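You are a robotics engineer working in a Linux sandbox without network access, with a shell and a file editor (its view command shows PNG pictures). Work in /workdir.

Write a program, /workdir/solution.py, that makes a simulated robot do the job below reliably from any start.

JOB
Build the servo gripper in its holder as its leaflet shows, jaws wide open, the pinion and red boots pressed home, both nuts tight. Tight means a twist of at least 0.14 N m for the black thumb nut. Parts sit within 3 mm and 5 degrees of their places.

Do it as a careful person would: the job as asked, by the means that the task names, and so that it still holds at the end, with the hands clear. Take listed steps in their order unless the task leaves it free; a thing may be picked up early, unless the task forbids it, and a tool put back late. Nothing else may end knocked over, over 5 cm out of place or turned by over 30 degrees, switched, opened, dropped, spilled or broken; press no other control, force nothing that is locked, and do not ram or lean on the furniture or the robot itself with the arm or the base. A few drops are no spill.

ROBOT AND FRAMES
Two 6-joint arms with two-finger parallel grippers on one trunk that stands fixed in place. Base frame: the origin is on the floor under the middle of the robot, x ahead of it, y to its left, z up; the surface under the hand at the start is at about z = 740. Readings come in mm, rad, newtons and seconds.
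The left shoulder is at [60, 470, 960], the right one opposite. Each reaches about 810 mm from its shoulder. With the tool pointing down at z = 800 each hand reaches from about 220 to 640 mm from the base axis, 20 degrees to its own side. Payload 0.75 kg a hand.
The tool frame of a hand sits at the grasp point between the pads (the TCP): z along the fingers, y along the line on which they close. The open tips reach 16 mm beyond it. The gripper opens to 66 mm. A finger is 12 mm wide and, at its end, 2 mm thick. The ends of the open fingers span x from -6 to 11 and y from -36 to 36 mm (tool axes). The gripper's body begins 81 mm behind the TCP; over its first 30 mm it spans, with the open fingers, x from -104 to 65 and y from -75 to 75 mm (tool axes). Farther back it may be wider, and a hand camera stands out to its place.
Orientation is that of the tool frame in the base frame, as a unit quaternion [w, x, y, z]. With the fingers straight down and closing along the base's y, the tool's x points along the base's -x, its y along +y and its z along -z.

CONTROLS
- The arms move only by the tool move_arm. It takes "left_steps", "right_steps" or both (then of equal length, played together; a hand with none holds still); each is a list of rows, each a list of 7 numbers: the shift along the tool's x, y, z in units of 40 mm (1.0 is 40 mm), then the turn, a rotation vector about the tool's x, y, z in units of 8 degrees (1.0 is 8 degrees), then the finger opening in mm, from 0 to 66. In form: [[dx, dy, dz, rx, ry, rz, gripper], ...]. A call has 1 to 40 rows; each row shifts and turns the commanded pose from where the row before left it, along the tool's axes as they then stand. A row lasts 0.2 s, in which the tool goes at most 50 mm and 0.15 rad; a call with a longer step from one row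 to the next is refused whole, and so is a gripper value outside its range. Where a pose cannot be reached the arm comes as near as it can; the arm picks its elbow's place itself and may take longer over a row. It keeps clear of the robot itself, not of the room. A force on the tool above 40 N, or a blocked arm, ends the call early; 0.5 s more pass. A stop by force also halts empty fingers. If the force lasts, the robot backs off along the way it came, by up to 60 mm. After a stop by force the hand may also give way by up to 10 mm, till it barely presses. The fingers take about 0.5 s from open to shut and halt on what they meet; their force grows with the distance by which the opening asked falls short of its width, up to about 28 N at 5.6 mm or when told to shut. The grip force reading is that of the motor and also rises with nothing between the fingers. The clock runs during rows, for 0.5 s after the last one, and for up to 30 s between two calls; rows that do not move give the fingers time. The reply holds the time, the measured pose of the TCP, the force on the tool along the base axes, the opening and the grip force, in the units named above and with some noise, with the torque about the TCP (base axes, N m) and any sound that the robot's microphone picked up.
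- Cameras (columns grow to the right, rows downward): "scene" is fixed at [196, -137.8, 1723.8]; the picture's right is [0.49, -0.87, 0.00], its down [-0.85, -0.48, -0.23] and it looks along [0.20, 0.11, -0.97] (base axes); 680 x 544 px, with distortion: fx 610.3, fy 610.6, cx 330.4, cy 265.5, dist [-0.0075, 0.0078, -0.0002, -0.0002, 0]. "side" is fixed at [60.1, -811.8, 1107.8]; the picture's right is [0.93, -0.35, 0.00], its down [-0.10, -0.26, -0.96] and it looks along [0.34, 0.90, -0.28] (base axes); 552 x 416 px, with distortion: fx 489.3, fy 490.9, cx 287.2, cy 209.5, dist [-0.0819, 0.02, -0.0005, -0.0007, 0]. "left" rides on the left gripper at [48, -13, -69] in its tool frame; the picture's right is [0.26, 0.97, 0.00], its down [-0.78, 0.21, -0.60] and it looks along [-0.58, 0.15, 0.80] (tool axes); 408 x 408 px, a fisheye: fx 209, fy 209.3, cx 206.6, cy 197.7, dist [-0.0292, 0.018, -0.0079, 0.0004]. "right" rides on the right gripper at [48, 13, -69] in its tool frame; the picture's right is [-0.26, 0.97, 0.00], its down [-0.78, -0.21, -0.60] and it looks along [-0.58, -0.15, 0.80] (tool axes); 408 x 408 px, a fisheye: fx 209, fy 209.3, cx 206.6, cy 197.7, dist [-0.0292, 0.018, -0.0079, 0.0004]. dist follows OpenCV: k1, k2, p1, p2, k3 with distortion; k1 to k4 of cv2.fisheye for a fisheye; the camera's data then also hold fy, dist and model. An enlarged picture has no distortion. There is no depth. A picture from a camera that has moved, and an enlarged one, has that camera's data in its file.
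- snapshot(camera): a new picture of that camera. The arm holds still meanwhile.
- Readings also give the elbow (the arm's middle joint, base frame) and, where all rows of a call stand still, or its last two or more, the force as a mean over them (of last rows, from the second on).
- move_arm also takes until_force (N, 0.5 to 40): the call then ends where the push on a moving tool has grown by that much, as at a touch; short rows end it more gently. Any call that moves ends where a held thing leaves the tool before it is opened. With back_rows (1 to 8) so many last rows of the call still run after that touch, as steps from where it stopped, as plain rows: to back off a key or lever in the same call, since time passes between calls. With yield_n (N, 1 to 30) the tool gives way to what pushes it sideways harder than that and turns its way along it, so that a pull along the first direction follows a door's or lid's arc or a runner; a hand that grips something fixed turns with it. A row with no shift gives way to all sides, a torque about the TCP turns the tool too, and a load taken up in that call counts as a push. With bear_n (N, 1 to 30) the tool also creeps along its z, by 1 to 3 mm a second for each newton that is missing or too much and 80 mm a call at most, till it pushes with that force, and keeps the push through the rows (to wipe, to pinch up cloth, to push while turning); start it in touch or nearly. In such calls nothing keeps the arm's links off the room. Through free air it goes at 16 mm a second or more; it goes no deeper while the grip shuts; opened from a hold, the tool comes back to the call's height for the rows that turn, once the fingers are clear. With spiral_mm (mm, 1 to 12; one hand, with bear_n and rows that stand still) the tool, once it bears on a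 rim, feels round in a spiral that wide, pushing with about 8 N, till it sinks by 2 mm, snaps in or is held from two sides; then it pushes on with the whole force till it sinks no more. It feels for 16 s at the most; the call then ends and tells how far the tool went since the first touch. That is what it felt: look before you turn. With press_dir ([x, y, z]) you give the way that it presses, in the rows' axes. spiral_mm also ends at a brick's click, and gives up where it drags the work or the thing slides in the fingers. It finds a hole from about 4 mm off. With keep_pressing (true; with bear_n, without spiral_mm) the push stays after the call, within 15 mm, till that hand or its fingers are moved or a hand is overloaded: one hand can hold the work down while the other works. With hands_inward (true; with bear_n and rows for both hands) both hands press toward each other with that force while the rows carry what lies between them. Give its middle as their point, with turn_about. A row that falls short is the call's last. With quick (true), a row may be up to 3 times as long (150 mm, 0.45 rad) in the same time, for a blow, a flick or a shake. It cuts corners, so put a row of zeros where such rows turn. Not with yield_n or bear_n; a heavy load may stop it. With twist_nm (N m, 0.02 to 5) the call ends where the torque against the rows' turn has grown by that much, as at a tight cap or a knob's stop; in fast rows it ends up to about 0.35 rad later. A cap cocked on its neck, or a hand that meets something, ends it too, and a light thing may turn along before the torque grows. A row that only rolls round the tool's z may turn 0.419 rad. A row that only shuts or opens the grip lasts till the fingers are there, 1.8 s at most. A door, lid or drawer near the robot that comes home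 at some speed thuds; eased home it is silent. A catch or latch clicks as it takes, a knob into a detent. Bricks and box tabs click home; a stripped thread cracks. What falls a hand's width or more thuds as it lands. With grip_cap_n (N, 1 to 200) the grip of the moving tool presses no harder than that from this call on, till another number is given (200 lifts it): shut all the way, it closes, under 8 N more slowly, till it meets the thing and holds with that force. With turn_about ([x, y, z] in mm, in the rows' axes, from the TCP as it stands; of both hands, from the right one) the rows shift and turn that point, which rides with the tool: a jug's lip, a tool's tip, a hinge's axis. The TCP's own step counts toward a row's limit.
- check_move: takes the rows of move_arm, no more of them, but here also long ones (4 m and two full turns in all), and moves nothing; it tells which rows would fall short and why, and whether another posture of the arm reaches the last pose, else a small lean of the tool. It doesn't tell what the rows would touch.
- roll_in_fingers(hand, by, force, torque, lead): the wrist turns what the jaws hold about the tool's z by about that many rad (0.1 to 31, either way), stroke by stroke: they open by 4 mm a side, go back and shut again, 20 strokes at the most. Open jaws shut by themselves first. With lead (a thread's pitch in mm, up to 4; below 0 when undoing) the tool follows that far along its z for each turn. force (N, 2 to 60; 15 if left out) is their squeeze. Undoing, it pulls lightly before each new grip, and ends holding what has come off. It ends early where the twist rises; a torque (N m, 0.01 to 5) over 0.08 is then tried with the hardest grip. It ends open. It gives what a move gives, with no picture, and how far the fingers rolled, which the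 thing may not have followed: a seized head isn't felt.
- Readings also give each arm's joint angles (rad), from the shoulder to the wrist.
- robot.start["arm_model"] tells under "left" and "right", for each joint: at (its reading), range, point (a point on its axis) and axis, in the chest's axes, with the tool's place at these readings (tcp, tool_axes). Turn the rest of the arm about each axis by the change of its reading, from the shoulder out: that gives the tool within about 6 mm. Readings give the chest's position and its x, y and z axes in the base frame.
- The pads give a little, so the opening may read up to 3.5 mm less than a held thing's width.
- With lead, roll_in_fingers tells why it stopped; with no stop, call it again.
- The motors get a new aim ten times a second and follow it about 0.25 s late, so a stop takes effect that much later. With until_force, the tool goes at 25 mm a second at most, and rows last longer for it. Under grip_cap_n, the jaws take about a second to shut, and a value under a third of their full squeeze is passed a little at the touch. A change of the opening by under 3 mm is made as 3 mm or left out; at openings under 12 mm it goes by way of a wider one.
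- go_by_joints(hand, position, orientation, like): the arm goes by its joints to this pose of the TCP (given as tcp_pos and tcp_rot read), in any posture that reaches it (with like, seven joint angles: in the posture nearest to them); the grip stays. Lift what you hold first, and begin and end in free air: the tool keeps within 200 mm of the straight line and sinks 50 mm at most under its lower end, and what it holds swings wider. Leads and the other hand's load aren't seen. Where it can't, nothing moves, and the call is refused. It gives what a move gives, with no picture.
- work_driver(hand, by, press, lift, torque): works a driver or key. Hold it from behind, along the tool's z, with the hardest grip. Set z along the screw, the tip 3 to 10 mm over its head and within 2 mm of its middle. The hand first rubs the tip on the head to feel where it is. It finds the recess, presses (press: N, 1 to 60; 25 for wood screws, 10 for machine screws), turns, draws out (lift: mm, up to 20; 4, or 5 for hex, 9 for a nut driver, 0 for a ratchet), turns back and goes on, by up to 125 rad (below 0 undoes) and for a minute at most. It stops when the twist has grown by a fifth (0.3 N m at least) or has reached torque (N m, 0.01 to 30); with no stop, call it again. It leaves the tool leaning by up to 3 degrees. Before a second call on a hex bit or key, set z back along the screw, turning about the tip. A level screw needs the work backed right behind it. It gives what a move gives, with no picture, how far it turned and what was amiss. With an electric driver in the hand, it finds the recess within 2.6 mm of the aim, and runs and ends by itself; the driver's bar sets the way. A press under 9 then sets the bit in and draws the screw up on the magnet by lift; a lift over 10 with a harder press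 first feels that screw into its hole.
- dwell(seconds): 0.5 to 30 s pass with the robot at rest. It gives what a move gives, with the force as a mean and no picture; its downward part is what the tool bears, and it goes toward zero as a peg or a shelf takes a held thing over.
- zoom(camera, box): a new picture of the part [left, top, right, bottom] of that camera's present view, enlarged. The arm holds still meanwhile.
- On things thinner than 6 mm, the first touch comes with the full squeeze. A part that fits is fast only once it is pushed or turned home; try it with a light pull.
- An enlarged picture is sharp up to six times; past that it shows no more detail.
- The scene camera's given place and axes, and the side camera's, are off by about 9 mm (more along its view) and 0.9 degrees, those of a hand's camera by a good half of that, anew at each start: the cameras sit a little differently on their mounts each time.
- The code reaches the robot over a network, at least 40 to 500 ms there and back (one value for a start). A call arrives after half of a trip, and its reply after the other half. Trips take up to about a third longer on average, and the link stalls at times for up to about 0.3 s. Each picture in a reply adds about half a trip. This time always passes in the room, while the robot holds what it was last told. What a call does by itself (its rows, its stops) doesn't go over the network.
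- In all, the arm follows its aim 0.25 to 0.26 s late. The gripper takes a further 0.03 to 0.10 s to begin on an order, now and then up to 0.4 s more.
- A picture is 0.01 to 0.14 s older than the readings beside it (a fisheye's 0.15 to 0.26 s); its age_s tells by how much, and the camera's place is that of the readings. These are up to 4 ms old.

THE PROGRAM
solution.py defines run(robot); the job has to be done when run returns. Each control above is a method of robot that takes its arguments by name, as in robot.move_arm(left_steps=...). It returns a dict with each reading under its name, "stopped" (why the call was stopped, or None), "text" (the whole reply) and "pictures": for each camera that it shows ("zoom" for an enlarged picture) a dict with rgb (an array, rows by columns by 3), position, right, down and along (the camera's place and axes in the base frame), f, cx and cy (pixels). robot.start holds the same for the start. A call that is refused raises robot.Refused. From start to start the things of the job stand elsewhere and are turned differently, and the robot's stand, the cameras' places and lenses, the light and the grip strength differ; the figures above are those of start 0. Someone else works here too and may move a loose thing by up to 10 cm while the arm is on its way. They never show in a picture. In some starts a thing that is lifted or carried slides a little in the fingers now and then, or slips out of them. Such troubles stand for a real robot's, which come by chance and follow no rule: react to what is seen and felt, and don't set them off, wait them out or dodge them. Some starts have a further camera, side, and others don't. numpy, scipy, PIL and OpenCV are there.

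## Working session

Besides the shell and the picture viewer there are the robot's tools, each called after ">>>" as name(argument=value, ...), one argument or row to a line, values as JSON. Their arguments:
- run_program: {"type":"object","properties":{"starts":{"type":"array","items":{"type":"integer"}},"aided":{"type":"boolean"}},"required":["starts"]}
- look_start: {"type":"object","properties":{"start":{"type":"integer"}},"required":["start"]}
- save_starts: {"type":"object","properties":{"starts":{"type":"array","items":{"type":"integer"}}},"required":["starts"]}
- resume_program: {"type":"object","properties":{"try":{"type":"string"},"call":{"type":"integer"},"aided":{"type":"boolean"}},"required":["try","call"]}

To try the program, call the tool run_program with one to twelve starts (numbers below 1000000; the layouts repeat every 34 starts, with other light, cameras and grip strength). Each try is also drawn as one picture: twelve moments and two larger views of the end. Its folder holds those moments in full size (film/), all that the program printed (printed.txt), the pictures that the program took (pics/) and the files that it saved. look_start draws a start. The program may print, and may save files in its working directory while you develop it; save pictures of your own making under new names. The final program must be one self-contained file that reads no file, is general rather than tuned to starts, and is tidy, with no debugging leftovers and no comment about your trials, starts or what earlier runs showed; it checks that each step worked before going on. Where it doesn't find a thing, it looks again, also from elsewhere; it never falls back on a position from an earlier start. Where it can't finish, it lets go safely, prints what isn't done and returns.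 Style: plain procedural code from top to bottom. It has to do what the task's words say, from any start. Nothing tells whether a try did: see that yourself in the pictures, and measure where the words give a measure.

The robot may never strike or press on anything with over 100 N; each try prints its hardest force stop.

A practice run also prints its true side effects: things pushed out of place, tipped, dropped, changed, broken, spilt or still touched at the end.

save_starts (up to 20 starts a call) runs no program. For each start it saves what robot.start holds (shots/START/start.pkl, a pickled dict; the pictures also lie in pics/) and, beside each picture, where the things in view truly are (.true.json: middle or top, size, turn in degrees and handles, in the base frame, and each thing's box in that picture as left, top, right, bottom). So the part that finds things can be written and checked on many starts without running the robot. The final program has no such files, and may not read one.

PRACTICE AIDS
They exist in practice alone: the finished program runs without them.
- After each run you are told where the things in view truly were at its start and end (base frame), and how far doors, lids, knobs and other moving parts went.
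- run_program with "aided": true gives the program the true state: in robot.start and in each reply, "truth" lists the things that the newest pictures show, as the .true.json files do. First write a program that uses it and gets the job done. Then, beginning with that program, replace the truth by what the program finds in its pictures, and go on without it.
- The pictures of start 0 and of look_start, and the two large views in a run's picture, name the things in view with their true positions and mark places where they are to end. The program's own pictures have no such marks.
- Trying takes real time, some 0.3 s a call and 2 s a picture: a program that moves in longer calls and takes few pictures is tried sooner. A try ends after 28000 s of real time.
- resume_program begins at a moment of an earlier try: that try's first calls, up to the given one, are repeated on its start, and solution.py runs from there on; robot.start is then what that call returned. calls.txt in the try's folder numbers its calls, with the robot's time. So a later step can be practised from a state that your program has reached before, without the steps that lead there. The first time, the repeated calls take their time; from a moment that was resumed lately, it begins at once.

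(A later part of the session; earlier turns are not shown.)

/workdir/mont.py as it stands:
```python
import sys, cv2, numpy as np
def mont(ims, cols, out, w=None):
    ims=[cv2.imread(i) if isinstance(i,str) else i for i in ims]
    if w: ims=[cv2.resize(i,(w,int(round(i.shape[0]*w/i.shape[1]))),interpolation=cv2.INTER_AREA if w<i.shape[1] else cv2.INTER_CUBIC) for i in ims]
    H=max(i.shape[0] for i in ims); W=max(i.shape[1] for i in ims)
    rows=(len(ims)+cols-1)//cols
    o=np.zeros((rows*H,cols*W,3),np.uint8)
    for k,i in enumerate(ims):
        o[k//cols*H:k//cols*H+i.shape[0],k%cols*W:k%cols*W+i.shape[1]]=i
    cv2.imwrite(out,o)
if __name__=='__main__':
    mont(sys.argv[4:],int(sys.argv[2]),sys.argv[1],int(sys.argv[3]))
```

```bash
cd /workdir && cat src/g_motion.py && sed -n 1,200p src/j_handling.py
```

```text
# ---------------------------------------------------------------------------
# Moving. A joint stands still until its command leads it by the friction band,
# so each command is sent that far ahead, in the direction that the joint goes.
# ---------------------------------------------------------------------------

FRICTION_BAND = np.array([0.002, 0.0165, 0.006, 0.003, 0.004, 0.003])
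RESTING_LEAD = FRICTION_BAND * [1, 0.7, 1, 1, 1, 1]
STIFFNESS = np.array([75, 245, 225, 60, 70, 10]) * 1000.0
LANDING_SCATTER = np.array([0.0008, 0.001, 0.004, 0.002, 0.0015, 0.002])
SAFE_REACH = 592.0
WIDE_OPEN = 66.0
ROW_UNITS = np.array([40, 40, 40, 8 * DEG, 8 * DEG, 8 * DEG])


class Slipped(Exception):
    """The part has left the fingers."""


def point_slopes(arm, joints, point):
    """The Jacobian for a point that rides with the tool."""
    slopes = jacobian(arm, joints)
    slopes[:3] += np.cross(slopes[3:].T, tool_pose(arm, joints)[:3, :3] @ point).T
    return slopes


def pressing_lead(arm, newtons, point=TIP):
    """How far each command has to lead its joint for the point to press straight down."""
    return -newtons * point_slopes(arm, arm["joints"], point)[2] / STIFFNESS


def send(work, arm, commands, openings, **options):
    """Play joint commands, one to a row. Gives why it stopped, or None.

    Rows are relative, so the arm's slack (how far its command leads it) is kept count of.
    Unless the hand is bound by what it touches, the slack lies within the friction band.
    """
    before = arm["joints"]
    poses = [tool_pose(arm, joints) for joints in [before + arm["slack"], *commands]]
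    rows = []
    for start, end, opening in zip(poses, poses[1:], np.broadcast_to(openings, len(commands))):
        step = to_six(inverse(start) @ end)
        count = int(max(np.linalg.norm(step[:3]) / 48, np.linalg.norm(step[3:]) / 0.14)) + 1
        stages = [between(start, end, share) for share in np.linspace(0, 1, count + 1)]
        rows += [[*map(float, to_six(inverse(a) @ b) / ROW_UNITS), float(np.clip(opening, 0, WIDE_OPEN))]
                 for a, b in zip(stages, stages[1:])]
    for first in range(0, len(rows), 40):
        reply = work["robot"].move_arm(**{arm["hand"] + "_steps": rows[first:first + 40]}, **options)
        for each in work["arms"].values():
            take_readings(each, reply)
        work["heard"] += reply.get("heard") or ""
        if reply["stopped"]:
            break
    arm["grip"], arm["slack"] = rows[-1][6], commands[-1] - arm["joints"]
    if reply["stopped"]:
        arm["slack"] = pressing_lead(arm, max(arm["force"][2], 0))
    if arm["force"][2] < 9 and not arm["bound"]:
        arm["slack"] = np.clip(arm["slack"], -FRICTION_BAND, FRICTION_BAND)
    if arm["holds"] and arm["grip"] == 0:
        if arm["opening"] < arm["width"] / 2 or "left the tool" in (reply["stopped"] or ""):
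            raise Slipped
    return reply["stopped"]


def leads_for(arm, path):
    """For each step of a path in joint angles, the lead that overcomes the friction."""
    lead, leads = np.clip(arm["slack"], -RESTING_LEAD, RESTING_LEAD), []
    for row in range(1, len(path)):
        ahead = path[min(row + 1, len(path) - 1)] - path[row - 1]
        lead = np.where(np.abs(ahead) > 0.0003, np.sign(ahead) * FRICTION_BAND, lead)
        leads.append(lead)
    return np.array(leads)


def follow(work, arm, path, opening=None):
    """Go through true joint angles, one to a row."""
    path = np.vstack([arm["joints"], np.array(path) - joint_errors(work, arm)])
    leads = leads_for(arm, path)
    stopped = send(work, arm, path[1:] + leads, arm["grip"] if opening is None else opening)
    if not stopped and arm["force"][2] < 6.5 and not arm["bound"]:
        went_far = np.abs(path[-1] - path[0]).max() > 0.25
        trust = np.clip(np.abs(arm["joints"] - path[0]) / 0.012, 0, 0.6) + 0.4 * went_far
        arm["slack"] += trust * (leads[-1] - arm["slack"])
    return stopped


def paced(arm, joints_at, pace, least=1):
    """Joint angles along a way that runs from 0 to 1, at no more than pace mm a row, eased at both ends."""
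    shares = np.linspace(0, 1, 25)
    joints = np.unwrap([joints_at(share) for share in shares], axis=0)
    poses = [tool_pose(arm, q) for q in joints]
    steps = np.array([to_six(inverse(a) @ b) for a, b in zip(poses, poses[1:])])
    effort = np.max([np.linalg.norm(steps[:, :3], axis=1) / pace,
                     np.linalg.norm(steps[:, 3:], axis=1) / min(0.115, pace / 150),
                     np.abs(np.diff(joints, axis=0)).max(axis=1) / 0.2], axis=0)
    effort = np.concatenate([[0], np.cumsum(effort + 1e-9)])
    speeds = np.ones(max(least, int(np.ceil(effort[-1] + (1 if effort[-1] > 3 else 0)))))
    speeds[[0, -1]] = 0.5 if effort[-1] > 3 else 1
    along = np.interp(np.cumsum(speeds) / speeds.sum() * effort[-1], effort, shares)
    return np.column_stack([np.interp(along, shares, column) for column in joints.T])


def within_reach(arm, pose, reach=SAFE_REACH):
    """The pose, drawn level toward the shoulder as far as the reach needs."""
    wrist = wrist_of(arm, pose)
    excess = np.hypot(*wrist[:2]) - np.sqrt(max(reach ** 2 - wrist[2] ** 2, 1))
    return shift(-max(excess, 0) * unit(wrist * [1, 1, 0])) @ pose


def reachable_joints(arm, pose):
    return joints_for(arm, within_reach(arm, pose, UPPER_ARM + FOREARM - 3))


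def straight(arm, start, end, pace):
    return paced(arm, lambda share: reachable_joints(arm, between(start, end, share)), pace)


def glide(work, arm, pose, pace, opening=None):
    """Straight to a true pose of the tool."""
    return follow(work, arm, straight(arm, true_tool(work, arm), pose, pace), opening)


def miss(work, arm, pose, point=None):
    """How far the point (by default between the fingertips) and the tool's turn are from the pose."""
    tool, point = true_tool(work, arm), TIP if point is None else point
    return apply(pose, point) - apply(tool, point), to_six(pose @ inverse(tool))[3:]


def sparing_step(arm, slopes, wanted):
    """The joint step for a small motion. A joint that moves lands a little off, so any that can be spared stays put."""
    choices = []
    for moving in itertools.product((0, 1), repeat=6):
        free = slopes * moving
        step = np.linalg.solve(free.T @ free + 900 * np.eye(6), free.T @ wanted)
        scatter = LANDING_SCATTER * np.where(step * arm["slack"] > 0, 1.0, 1.5) * np.linalg.norm(free, axis=0)
        choices.append((np.sum((slopes @ step - wanted) ** 2) + np.sum(scatter ** 2), step))
    return min(choices, key=lambda choice: choice[0])[1]


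def nudge(work, arm, pose, point=TIP, pace=5.0):
    """A short move."""
    joints, scale = true_joints(work, arm), 1 / np.array([0.4, 0.4, 1.0, 0.7 * DEG, 0.7 * DEG, 0.4 * DEG])
    offset, angle = miss(work, arm, pose, point)
    step = sparing_step(arm, point_slopes(arm, joints, point) * scale[:, None], np.concatenate([offset, angle]) * scale)
    if np.abs(step).max() > 0.06:
        return glide(work, arm, pose, pace)
    count = int(np.linalg.norm(offset) / pace) + 1
    return follow(work, arm, [joints + step * (row + 1) / count for row in range(count)])


def take_aim(work, arm, pose, point, mm, radius):
    """Hover where a stroke of the shoulder alone leads to the pose, true to so many mm within the radius."""
    scale = np.array([1 / mm, 1 / mm, 0, 0.25 / mm / DEG, 0.25 / mm / DEG, radius / mm])
    for attempt in range(12):
        joints = true_joints(work, arm)
        slopes, wanted = point_slopes(arm, joints, point), np.concatenate(miss(work, arm, pose, point))
        swing = slopes[:, 1] / slopes[2, 1]
        left_over = (wanted - swing * wanted[2]) * scale
        note(" aim", (wanted - swing * wanted[2])[:2].round(2), (wanted[3:] / DEG).round(1), "h %.1f" % -wanted[2])  #D
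        if np.linalg.norm(left_over) < 1.2 + 0.12 * attempt and 1 < -wanted[2] < 8:
            return
        step = sparing_step(arm, (slopes - np.outer(swing, slopes[2])) * scale[:, None], left_over)
        height = slopes[2] @ step - wanted[2]
        if not 2 < height < 7:
            step[1] = (4 - height) / slopes[2, 1]
        follow(work, arm, [joints + step])


def swing_by(work, arm, height, point):
    """Up or down by the shoulder alone, which keeps the tool on one arc."""
    joints, count = true_joints(work, arm), int(abs(height) / 3) + 1
    step = np.eye(6)[1] * height / point_slopes(arm, joints, point)[2, 1]
    return follow(work, arm, [joints + step * (row + 1) / count for row in range(count)])


def rub(work, arm, pose, point, radius, newtons=3.0):
    """Bear down lightly and circle in on the pose. The shoulder only presses; the other joints steer."""
    joints, steers = true_joints(work, arm), np.array([1, 0, 1, 1, 1, 1])
    scale = np.array([1, 1, 3, 30, 30, 10 + radius])
    slopes = point_slopes(arm, joints, point) * steers * scale[:, None]
    offset, angle = miss(work, arm, pose, point)
    path = [arm["joints"]]
    for row in range(24):
        circling = 2.2 * (1 - row / 23) * np.array([np.cos(1.1 * row), np.sin(1.1 * row)])
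        wanted = np.array([*(offset[:2] + circling), 0, 0, 0, angle[2]]) * scale
        path.append(arm["joints"] + np.linalg.solve(slopes.T @ slopes + 300 * np.eye(6), slopes.T @ wanted))
    leads = np.where(steers, leads_for(arm, np.array(path)), FRICTION_BAND) + pressing_lead(arm, newtons, point)
    return send(work, arm, path[1:] + leads, arm["grip"])


def sink(work, arm, pose, heights, point=TIP):
    """Down to heights over a pose, stage by stage, till something is in the way."""
    for height in heights:
        stopped = nudge(work, arm, lifted(pose, height), point)
        note("sink", height, miss(work, arm, lifted(pose, height), point)[0].round(1), arm["force"].round())  #D
        if stopped or arm["force"][2] > 9:
            break


def settle(work, arm, pose, heights):
    """Like sink, and on till the fingertips are at the pose. Tells whether they got there."""
    sink(work, arm, pose, heights)
    for _ in range(3):
        offset = miss(work, arm, pose)[0]
        if arm["force"][2] > 9 or np.abs(offset).max() < 1.6:
            break
        nudge(work, arm, pose)
        note("settle", miss(work, arm, pose)[0].round(1), arm["force"].round())  #D
    return arm["force"][2] <= 9 and np.abs(miss(work, arm, pose)[0]).max() < 3


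def set_grip(work, arm, opening, rows=1, **options):
    send(work, arm, [arm["joints"] + arm["slack"]] * rows, opening, **options)
    return arm["opening"]


def press_down(work, arm, newtons, point):
    """Press straight down where the hand is."""
    arm["bound"] = True
    lead = pressing_lead(arm, newtons, point)
    start, end = arm["joints"] + arm["slack"], arm["joints"] + lead + np.sign(lead) * FRICTION_BAND * [0, 1, 0, 0, 0, 0]
    return send(work, arm, [(start + end) / 2, end, end], arm["grip"])


def ease_off(work, arm):
    """Take back whatever push the hand has, without moving it."""
    send(work, arm, [arm["joints"] + arm["slack"] * share for share in (0.5, 0)], arm["grip"])


def lowest_point(arm, pose):
    points = [HAND_CORNERS, finger_points(arm["opening"])]
    if arm["holds"]:
        points.append(apply(arm["in hand"], SHAPES[arm["holds"]["kind"]]["corners"]))
    return (np.vstack(points) @ pose[2, :3]).min() + pose[2, 3]


def travel_height(work):
    tops = [apply(pose, shape["corners"])[:, 2].max() for shape, pose in built_bodies(work)]
    return table_height(work) + max(tops) + 18


def at_travel_height(work, arm, pose):
    return within_reach(arm, lifted(pose, max(0.0, travel_height(work) - lowest_point(arm, pose))))


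def rise(work, arm):
    """Straight up till hand and load clear everything on the table."""
    for _ in range(3):
        start = true_tool(work, arm)
        if lowest_point(arm, start) > travel_height(work) - 7:
            break
        glide(work, arm, at_travel_height(work, arm, start), 18.0)


def travel(work, arm, pose, opening=None):
    """Up, over by the joints, and down to the pose."""
    rise(work, arm)
    first, last = at_travel_height(work, arm, true_tool(work, arm)), at_travel_height(work, arm, pose)
    begin, end = reachable_joints(arm, first), reachable_joints(arm, last)
    loosen(work, arm, end)
    begin[5] += 2 * np.pi * np.round((true_joints(work, arm)[5] - begin[5]) / (2 * np.pi))

    def over(share):
        joints = begin + share * (end - begin)
        raised_joints = reachable_joints(arm, at_travel_height(work, arm, tool_pose(arm, joints)))
        return joints + wrap(raised_joints - joints)

    legs = [paced(arm, over, 38.0)]
    if np.linalg.norm(last[:3, 3] - pose[:3, 3]) > 1:
        legs.append(straight(arm, last, pose, 18.0))
    stopped = follow(work, arm, np.vstack([*legs, legs[-1][-1]]), opening)
    if stopped or np.linalg.norm(miss(work, arm, pose)[0]) > 12:  #D
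        note("TRAVEL SHORT", stopped, miss(work, arm, pose))  #D
    return stopped


def tool_along(heading, lean, flipped=False):
    """The tool pointing down, leaning toward the heading; flipped, its camera is on the upper side."""
    return turn_z(heading) @ turn_y(np.pi - lean) @ turn_z(np.pi * flipped)


def park(work, arm):
    """Out of the way of the other arm and of the scene camera."""
    place = arm["shoulder"] + [235, 0, 70]
    pose = shift(place) @ tool_along(0, 0)
    if np.linalg.norm(true_tool(work, arm)[:3, 3] - place) > 40:
        travel(work, arm, pose, None if arm["holds"] else WIDE_OPEN)


def make_room(work, arm=None):
    """Park every arm but the given one."""
    for other in work["arms"].values():
        if other is not arm:
            park(work, other)


# ---------------------------------------------------------------------------
# Taking parts and setting them down
# ---------------------------------------------------------------------------

LOOK_HEIGHT = 45.0

# The shifts and turns of the tool frame in which a part can slide between the pads.
ALONG_PADS = np.array([1, 0, 1, 0, 1, 0])

# How far a part is dragged, how far under its top the fingertips aim, and how many newtons they bear down.
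DRAG_LENGTH, DRAG_DEPTH, DRAG_FORCE = 60.0, 4.0, 3.0

# The hardest squeeze for each kind, in newtons. A rubber boot has to stay open for its post.
SQUEEZE = {kind: 200 for kind in HOLDS} | {"boot": 9}


def held_shape(arm):
    """The shape of the held part. A rubber boot is as narrow as the fingers squash it."""
    if arm["holds"]["kind"] != "boot":
        return SHAPES[arm["holds"]["kind"]]
    across = arm["in hand"][1, :3]
    return squashed(SHAPES["boot"], np.trunc(across / 0.9) if max(abs(across)) > 0.9 else across, arm["opening"] + 0.3)


def look_in_hand(work, arm, mm, degrees):
    """Find how the part sits in the fingers, searching farther if it has slid. Tells whether it was found."""
    kind, shape, before = arm["holds"]["kind"], held_shape(arm), shift(-arm["felt"]) @ arm["in hand"]
    tool, best = inverse(true_mount(work, arm)), {"found": 0.0}
    pivot = tool @ shift(TIP)
    about_up = (true_tool(work, arm)[2, :3] if arm["grasp"]["use"] == "askew" else np.zeros(3)) * 15 * DEG
    for mm, degrees, turns in ((mm, degrees, 1), (7, 9, 5)):
        view = take_view(work, arm["hand"], apply(true_tool(work, arm) @ before, shape["corners"]), 3 + 2 * mm)
        starts = [np.eye(4)] + [turn(axis * k) for axis in (np.array([0, degrees * DEG, 0]), about_up)
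                                for k in range(-turns, turns + 1) if k and axis.any()]
        screens = hand_screens(work, view, load=False)
        screens += placed(inverse(true_camera(work, view)) @ holder_pose(work), built_bodies(work))
        fit = locate(view, [(shape, tool @ before)], pivot,
                     spread([mm, 0.8, mm], [1.0 + 8 * about_up.any(), 2 * degrees, 1.0 + 8 * about_up.any()]), screens,
                     [about(pivot, start) for start in starts], 2.5 * mm, 2 + turns,
                     colour_weigher(work, view, arm["holds"]))
        note("in hand", "found %.2f n %d" % (fit["found"], fit["count"]), six(from_six(fit["six"])))  #D
        sketch(view, "in hand", [(shape, fit["motion"] @ tool @ before)], screens)  #D
        if fit["count"] > 20 and fit["found"] > best["found"] + 0.04:
            best = fit
        if best["found"] > max(1.3 * EDGES_NEEDED[kind], 0.8 * arm["best found"]):
            break
    if best["found"] < max(EDGES_NEEDED[kind], 0.55 * arm["best found"]):
        return False
    arm["in hand"] = shift(arm["felt"]) @ about(shift(TIP), from_six(best["six"])) @ before
    arm["best found"] = best["found"]
    return True


def grasp_pose(work, arm, part, grasp):
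    """Where the tool has to be for the grasp and how far it may open; or None, if the grasp does not work there."""
    kind, bodies = part["kind"], obstacles(work, but=part)
    choices = [(*best_hold(work, arm, kind, part["pose"], grasp, bodies, gap - less, True, room - less), gap, more)
               for gap, room, more in APPROACHES for less in (0, 1)]
    cost, part["pose"], gap, _ = min(choices, key=lambda choice: choice[0] + choice[3])
    return None if cost > 29 else (part["pose"] @ grasp["pose"], min(grasp["width"] + 2 * gap, WIDE_OPEN))


def grip(work, arm, kind):
    """Shut the fingers on a part. Gives their opening."""
    set_grip(work, arm, 0, 2, grip_cap_n=SQUEEZE[kind])
    for _ in range(3 if SQUEEZE[kind] < 28 else 0):
        before = arm["opening"]
        if before - set_grip(work, arm, 0, 2) < 0.6:
            break
    return arm["opening"]


def hover_over(work, arm, part, grasp):
    """Bring the hand over a loose part and look where it lies now. Gives the grasp's pose and opening, or None."""
    approach = grasp_pose(work, arm, part, grasp)
    for _ in range(3):
        if approach is None:
            break
        travel(work, arm, lifted(approach[0], LOOK_HEIGHT), WIDE_OPEN)
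        off = look_at_part(work, arm["hand"], part, 5, 8)
        if off is not None and off > 2:
            off = look_at_part(work, arm["hand"], part, 1.5, 3)
        if off is None:
            lose(part)
            break
        approach = grasp_pose(work, arm, part, grasp)
        if approach is not None and np.linalg.norm(miss(work, arm, approach[0])[1]) < 35 * DEG:
            return approach
    return None


def squared_up(in_hand):
    """A box that is gripped askew turns till its nearest face lies against a pad."""
    normal = max([*in_hand[:3, :3].T, *-in_hand[:3, :3].T], key=lambda normal: normal[1])
    return about(shift(TIP), turn(unit(np.cross(normal, [0, 1, 0])) * np.arccos(min(normal[1], 1)))) @ in_hand


def pick_up(work, arm, part, grasp):
    """Take a loose part and lift it off the table. Tells whether it is seen in the fingers."""
    make_room(work, arm)
    approach = hover_over(work, arm, part, grasp)
    if approach is None:
        return False
    pose, opening = approach
    glide(work, arm, lifted(pose, 24), 6.0, opening)
    if settle(work, arm, pose, (14, 5, 0)):
        look_at_part(work, arm["hand"], part, 1.5, 3)
        width = grip(work, arm, part["kind"])
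        note("gripped", width, grasp["width"], truth(part["kind"]))  #D
        if max(grasp["width"] * (1 if grasp["use"] == "build" else 0.6) - 5.5, 0.3) < width < grasp["width"] + 1.5:
            slip = to_six(inverse(true_tool(work, arm) @ shift(TIP)) @ part["pose"] @ grasp["pose"] @ shift(TIP))
            note("slip", six(from_six(slip)))  #D
            in_hand = about(shift(TIP), from_six(slip * ALONG_PADS)) @ inverse(grasp["pose"])
            has_turned = width < grasp["width"] - (9 if part["kind"] == "boot" else 4)
            arm.update({"holds": part, "width": width, "grasp": grasp, "best found": 0.0, "felt": np.zeros(3),
                        "in hand": squared_up(in_hand) if has_turned else in_hand})
            part["state"] = "held"
            glide(work, arm, lifted(true_tool(work, arm), 25), 6.0)
            return look_in_hand(work, arm, 1.0, 1.5)
        set_grip(work, arm, opening)
    glide(work, arm, within_reach(arm, lifted(true_tool(work, arm), 30)), 8.0)
    lose(part)
    return False


def carrying_to(arm, pose):
    """Where the tool has to be for the held part to have this pose."""
    return pose @ inverse(arm["in hand"])


def hold_for(work, arm, pose):
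    """The cost of having the held part at a pose, and the pose, turned as its symmetry allows and as the hand needs it.

    The hold counts as the planned one unless the part has slid in the fingers.
    """
    grasp = arm["grasp"]
    slid = to_six(inverse(grasp["pose"] @ shift(TIP)) @ inverse(arm["in hand"]) @ shift(TIP))
    if np.linalg.norm(slid[[3, 5]]) < 11 * DEG:
        slid = slid * ALONG_PADS
    if np.linalg.norm(slid[:3]) > 5.5 or np.linalg.norm(slid[3:]) > 5 * DEG:
        grasp = dict(grasp, pose=grasp["pose"] @ about(shift(TIP), from_six(slid)))
    return best_hold(work, arm, arm["holds"]["kind"], pose, grasp, obstacles(work), RELEASE_GAP - 1, lenient=True)


def let_go(work, arm, width):
    """Open the fingers a little and draw them off upward."""
    ease_off(work, arm)
    start = true_tool(work, arm)
    set_grip(work, arm, min(width + 2 * RELEASE_GAP + 2, WIDE_OPEN), grip_cap_n=200)
    note("opened", miss(work, arm, start)[0].round(1), arm["force"].round())  #D
    arm.update(holds=None, bound=False)
    nudge(work, arm, lifted(start, 8))
    glide(work, arm, within_reach(arm, lifted(start, 40)), 8.0)


def any_spot(work, arm):
    """The best pose on the free mat for the part as it is held."""
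    part = arm["holds"]
    as_taken = shift(-part["pose"][:3, 3]) @ part["pose"]
    choices = [(hold_for(work, arm, spot)[0] + 8 * (rest is as_taken), spot) for place in free_places(work, part)[:6]
               for rest in [*RESTS[part["kind"]], as_taken] for spot in lying_at(work, part["kind"], place, [rest], 30)]
    return min(choices, key=lambda choice: choice[0], default=(0, part["pose"]))[1]


def lower_onto(work, arm, spot, seen):
    """Lower the held part onto a spot of the table. Tells whether it got there or met something on the way."""
    pose = carrying_to(arm, spot)
    lowest = apply(pose, np.vstack([HAND_CORNERS, finger_points(arm["width"])]))[:, 2].min()
    pose = lifted(pose, max(0.0, table_height(work) + 1 - lowest))
    if seen:
        sink(work, arm, pose, (14, 4))
    arm["bound"] = True
    sink(work, arm, pose, (-2.5,) if seen else np.arange(25.5, -3, -4))
    return arm["force"][2] > 7 or miss(work, arm, pose)[0][2] > -5


def set_down(work, arm, spot=None):
    """Stand the held part on the table; by touch alone, if it is not seen in the fingers.

    A boot that was held askew is looked for anew, since it is easily taken for one that lies a quarter turn off.
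    """
    part = arm["holds"]
    for tries_left in (3, 2, 1, 0):
        if spot is None or hold_for(work, arm, spot)[0] > 29:
            spot = any_spot(work, arm)
        spot = hold_for(work, arm, spot)[1]
        travel(work, arm, lifted(carrying_to(arm, spot), 30))
        seen = look_in_hand(work, arm, 2.5, 4)
        if tries_left > 1 and hold_for(work, arm, spot)[0] > 29:
            continue
        if lower_onto(work, arm, spot, seen) or not tries_left:
            break
        note("SET DOWN SHORT", six(spot))  #D
        work["shunned"].append(middle_of(part["kind"], spot)[:2])
        arm["bound"], spot = False, None
    let_go(work, arm, max(arm["width"], arm["grasp"]["width"] - 1))
    part.update(state="loose", pose=spot)
    sure = seen and (part["kind"], arm["grasp"]["use"]) != ("boot", "askew")
    if not sure or look_at_part(work, arm["hand"], part, 3, 6) is None:
        lose(part)
```

```bash
cd /workdir && cat t25.py && python3 t25.py 049_start322 boot 1018 1046 | cut -c1-260; sed -n 100,200p src/h_planning.py; ls runs/049_start322/dbg | awk -F_ '$1>=830 && $1<=1046' | tr '\n' ' '
```

```text
import pickle,sys
C=pickle.load(open(f'runs/{sys.argv[1]}/rec.pkl','rb'))
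name=sys.argv[2]
last=None
for i,(n,kw,r) in enumerate(C):
    if int(sys.argv[3])<=i<=int(sys.argv[4]):
        T=[(t['centre'],t['yaw'],t['tilt'],t['foot_top_z']) for t in r.get('truth',[]) if name in t['name']]
        if T and T!=last: print(i,n,T); last=T
1018 move_arm [([609.0, -259.0, 749.0], -62.0, 90, [740.0, 759.0]), ([481.0, -169.0, 849.0], -74.0, 16, [834.0, 864.0])]
1019 move_arm [([609.0, -259.0, 749.0], -62.0, 90, [740.0, 759.0]), ([503.0, -142.0, 870.0], -60.0, 33, [852.0, 887.0])]
1020 zoom [([609.0, -259.0, 749.0], -62.0, 90, [740.0, 759.0]), ([503.0, -142.0, 869.0], -60.0, 33, [852.0, 886.0])]
1022 move_arm [([609.0, -259.0, 749.0], -62.0, 90, [740.0, 759.0]), ([517.0, -116.0, 881.0], -43.0, 47, [863.0, 899.0])]
1023 move_arm [([609.0, -259.0, 749.0], -62.0, 90, [740.0, 759.0]), ([517.0, -116.0, 881.0], -43.0, 48, [863.0, 899.0])]
1024 move_arm [([609.0, -259.0, 749.0], -62.0, 90, [740.0, 759.0]), ([517.0, -116.0, 918.0], -42.0, 48, [900.0, 936.0])]
1025 move_arm [([609.0, -259.0, 749.0], -62.0, 90, [740.0, 759.0]), ([349.0, -78.0, 872.0], 59.0, 90, [860.0, 884.0])]
1026 move_arm [([609.0, -259.0, 749.0], -62.0, 90, [740.0, 759.0]), ([349.0, -77.0, 828.0], 60.0, 90, [816.0, 841.0])]
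1028 move_arm [([609.0, -259.0, 749.0], -62.0, 90, [740.0, 759.0]), ([349.0, -79.0, 951.0], 59.0, 90, [938.0, 963.0])]
1029 move_arm [([609.0, -259.0, 749.0], -62.0, 90, [740.0, 759.0]), ([346.0, -78.0, 826.0], 60.0, 90, [814.0, 839.0])]
1031 move_arm [([609.0, -259.0, 749.0], -62.0, 90, [740.0, 759.0]), ([345.0, -79.0, 945.0], 60.0, 90, [933.0, 957.0])]
1032 move_arm [([609.0, -259.0, 749.0], -62.0, 90, [740.0, 759.0]), ([347.0, -79.0, 826.0], 59.0, 90, [813.0, 838.0])]
1034 move_arm [([609.0, -259.0, 749.0], -62.0, 90, [740.0, 759.0]), ([346.0, -79.0, 840.0], 59.0, 90, [828.0, 852.0])]
1035 move_arm [([609.0, -259.0, 749.0], -62.0, 90, [740.0, 759.0]), ([344.0, -80.0, 830.0], 58.0, 90, [818.0, 842.0])]
1036 move_arm [([609.0, -259.0, 749.0], -62.0, 90, [740.0, 759.0]), ([345.0, -78.0, 826.0], 58.0, 90, [814.0, 838.0])]
1037 move_arm [([609.0, -259.0, 749.0], -62.0, 90, [740.0, 759.0]), ([346.0, -78.0, 825.0], 58.0, 90, [813.0, 837.0])]
1038 move_arm [([609.0, -259.0, 749.0], -62.0, 90, [740.0, 759.0]), ([345.0, -80.0, 820.0], 58.0, 92, [807.0, 834.0])]
1039 move_arm [([609.0, -259.0, 749.0], -62.0, 90, [740.0, 759.0]), ([346.0, -79.0, 830.0], 58.0, 92, [816.0, 843.0])]
1040 move_arm [([609.0, -259.0, 749.0], -62.0, 90, [740.0, 759.0]), ([343.0, -80.0, 860.0], 59.0, 91, [846.0, 873.0])]
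1042 move_arm [([609.0, -259.0, 749.0], -62.0, 90, [740.0, 759.0]), ([343.0, -80.0, 937.0], 59.0, 92, [924.0, 951.0])]
1043 move_arm [([609.0, -259.0, 749.0], -62.0, 90, [740.0, 759.0]), ([683.0, -1154.0, 9.0], 152.0, 90, [0.0, 19.0])]
        grasps += askew_grasps(np.eye(4), 0, 36, 12, 16, (3, 3, 3, 3))
    if kind == "cover":
        holds = [(0, y, 2.2, 90 + off, (36 + 11 * abs(np.sin(off * DEG))) / np.cos(off * DEG), 4 + abs(off) / 3)
                 for y in (0, 20) for off in (-30, -20, -10, 10, 20, 30)]
        grasps += grasps_in(np.eye(4), holds, np.arange(-60, 61, 10), "askew")
    return [grasp for grasp in grasps if shuts_freely(kind, grasp)]


GRASPS = {kind: grasps_for(kind) for kind in HOLDS}
TURNS = {kind: np.array([turn_z(2 * np.pi * k / count) for k in range(count)]) for kind, count in SYMMETRY.items()}


def posture_cost(arm, pose, lenient=False):
    """How near a pose, or each of an array of them, takes the arm to its limits; infinite beyond them."""
    joints, wrist = joints_for(arm, pose), wrist_of(arm, pose)
    reach, bend = np.linalg.norm(wrist, axis=-1), joints[..., 4]
    room = (np.minimum(joints - arm["limits"][:, 0], arm["limits"][:, 1] - joints) / LIMIT_MARGINS).min(axis=-1)
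    ahead, up = (pose[..., k, :3] @ HAND_CORNERS.T + pose[..., k, 3:] - arm["shoulder"][k] for k in (0, 2))
    hand = (ahead - np.clip(-up - LEDGE_UNDER, 0, LEDGE_OUT)).min(axis=-1)
    from_body = np.minimum(wrist[..., 0] - WRIST_AHEAD, hand - HAND_AHEAD)
    works = (room > 0.2) & (reach < UPPER_ARM + FOREARM - 1) & (from_body > -15)
    if not lenient:
        works &= (room > 1) & (reach < SAFE_REACH + 6) & (from_body > 0)
        works &= (bend > 0.25) & (np.abs(joints[..., 3]) < 1.8)
    excess = np.maximum([(reach - 550) / 28, (0.6 - bend) / 0.3, (3 - room) / 1.5, (25 - from_body) / 20], 0)
    return np.where(works, np.sum(excess ** 2, axis=0), np.inf)


def obstacles(work, but=None, fixtures=True):
    """Everything that stands on the table, as bodies in the room."""
    kit = placed(holder_pose(work), built_bodies(work, but)) + loose_bodies(work, but)
    return kit + work["fixtures"] if fixtures else kit


def swept(points, heights):
    return np.vstack([points + height * UP for height in heights])


def crowding_cost(work, bodies, own, pose, opening, room=HAND_ROOM):
    """How near the hand comes to things on its way down to the pose; infinite where it would touch."""
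    over_table = apply(pose, HAND_CORNERS)[:, 2].min() - table_height(work)
    if over_table < 10 or abs(pose[2, 1]) > 0.75:
        return np.inf
    fingers = swept(apply(pose, finger_points(opening)), (0, 5, 11, 25))
    if fingers[:, 2].min() < table_height(work) + 0.5 or clearance([own], fingers, 2) < 1.2:
        return np.inf
    finger_room = clearance(bodies, fingers, 5)
    hand_room = clearance(bodies + [own], swept(apply(pose, HAND_POINTS), (0, 30)), 25) if finger_room > 0.9 else 0
    if hand_room < room:
        return np.inf
    return (((25 - hand_room) / 12) ** 2 + ((5 - finger_room) / 3.5) ** 2
            + (max(60 - over_table, 0) / 35) ** 2 + (pose[2, 1] / 0.3) ** 2)


def best_hold(work, arm, kind, pose, grasp, bodies, gap, lenient=False, room=HAND_ROOM):
    """The cheapest way to hold a part at a pose by a grasp: its cost, and the pose as it is then turned.

    Lenient, it gives the least bad one where a planned hold has just ceased to work.
    """
    turned = pose @ TURNS[kind]
    tools = turned @ grasp["pose"]
    costs, best = posture_cost(arm, tools, lenient) + TURN_COST * (np.arange(len(tools)) > 0), (np.inf, pose)
    for failed in work["failed"]:
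        if failed["kind"] == kind and failed["hand"] == arm["hand"]:
            costs += FAILURE_COST * np.all(np.abs(tools - failed["tool"]) < [0.3, 0.3, 0.3, 15], axis=(1, 2))
    for k in np.argsort(costs):
        if costs[k] >= best[0]:
            break
        crowding = crowding_cost(work, bodies, (SHAPES[kind], pose), tools[k], grasp["width"] + 2 * gap, room)
        cost = costs[k] + (min(crowding, 30) if lenient else crowding)
        best = (cost, turned[k]) if cost < best[0] else best
    return best


def centre_of(kind):
    return (SHAPES[kind]["low"] + SHAPES[kind]["high"]) / 2


def middle_of(kind, pose):
    return apply(pose, centre_of(kind))


def apart(kind, pose, other):
    """The shift and the turn from one pose of a part to another, as small as its symmetry lets them be."""
    turned = inverse(pose) @ other @ TURNS[kind]
    return to_six(turned[np.argmax(np.trace(turned, axis1=1, axis2=2))])


def resting(work, kind, pose):
    """The pose, moved up or down onto the table."""
    return lifted(pose, table_height(work) - apply(pose, SHAPES[kind]["corners"])[:, 2].min())


def laid_flat(work, kind, pose):
    """The pose, set level on the table if it nearly lies so on one of its sides; else None."""
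    normals = hull_planes(apply(pose, SHAPES[kind]["corners"]))[:, :3]
    own_axes = np.vstack([pose[:3, :3].T, -pose[:3, :3].T])
    for sides in (own_axes, normals):
        down = sides[np.argmin(sides[:, 2])]
        level = about(shift(middle_of(kind, pose)), turn(np.cross(UP, down))) @ pose
        if down[2] < -np.cos(6 * DEG) and abs(resting(work, kind, level)[2, 3] - level[2, 3]) < 3.5:
0830_191_in_hand.jpg 0831_192_refine.jpg 0832_193_built.jpg 0834_194_in_hand.jpg 0835_195_refine.jpg 0841_196_peek_peck.jpg 0844_197_in_hand.jpg 0845_198_refine.jpg 0851_199_peek_peck.jpg 0854_200_in_hand.jpg 0855_201_refine.jpg 0865_202_peek_peck.jpg 0868_203_in_hand.jpg 0869_204_refine.jpg 0878_205_peek_peck.jpg 0881_206_in_hand.jpg 0882_207_refine.jpg 0889_208_peek_peck.jpg 0892_209_in_hand.jpg 0893_210_refine.jpg 0898_211_peek_peck.jpg 0901_212_in_hand.jpg 0902_213_refine.jpg 0912_214_peek_peck.jpg 0913_215_in_hand.jpg 0914_216_refine.jpg 0920_217_in_hand.jpg 0921_218_in_hand.jpg 0922_219_refine.jpg 0926_220_in_hand.jpg 0927_221_refine.jpg 0942_222_peek_peck.jpg 0943_223_in_hand.jpg 0944_224_in_hand.jpg 0945_225_refine.jpg 0952_226_in_hand.jpg 0953_227_refine.jpg 0960_228_in_hand.jpg 0961_229_refine.jpg 0977_230_peek_peck.jpg 0978_231_in_hand.jpg 0979_232_in_hand.jpg 0980_233_refine.jpg 0986_234_in_hand.jpg 0987_235_refine.jpg 0992_236_in_hand.jpg 0993_237_refine.jpg 1008_238_peek_peck.jpg 1009_239_in_hand.jpg 1010_240_in_hand.jpg 1011_241_refine.jpg 1014_242_in_hand.jpg 1015_243_refine.jpg 1020_244_in_hand.jpg 1021_245_refine.jpg 1027_246_in_hand.jpg 1030_247_in_hand.jpg 1033_248_in_hand.jpg 1041_249_refine.jpg 1045_250_refine.jpg 1046_251_examine_boot_0.30.jpg 
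```

```bash
cd /workdir && d=runs/049_start322/dbg; python3 mont.py v/a.png 4 400 $d/0834*.jpg $d/0835*.jpg $d/0841*.jpg $d/0851*.jpg $d/0865*.jpg $d/0889*.jpg $d/0912*.jpg $d/0913*.jpg $d/0921*.jpg $d/0942*.jpg $d/1020*.jpg $d/1033*.jpg
```

```text
(no output)
```

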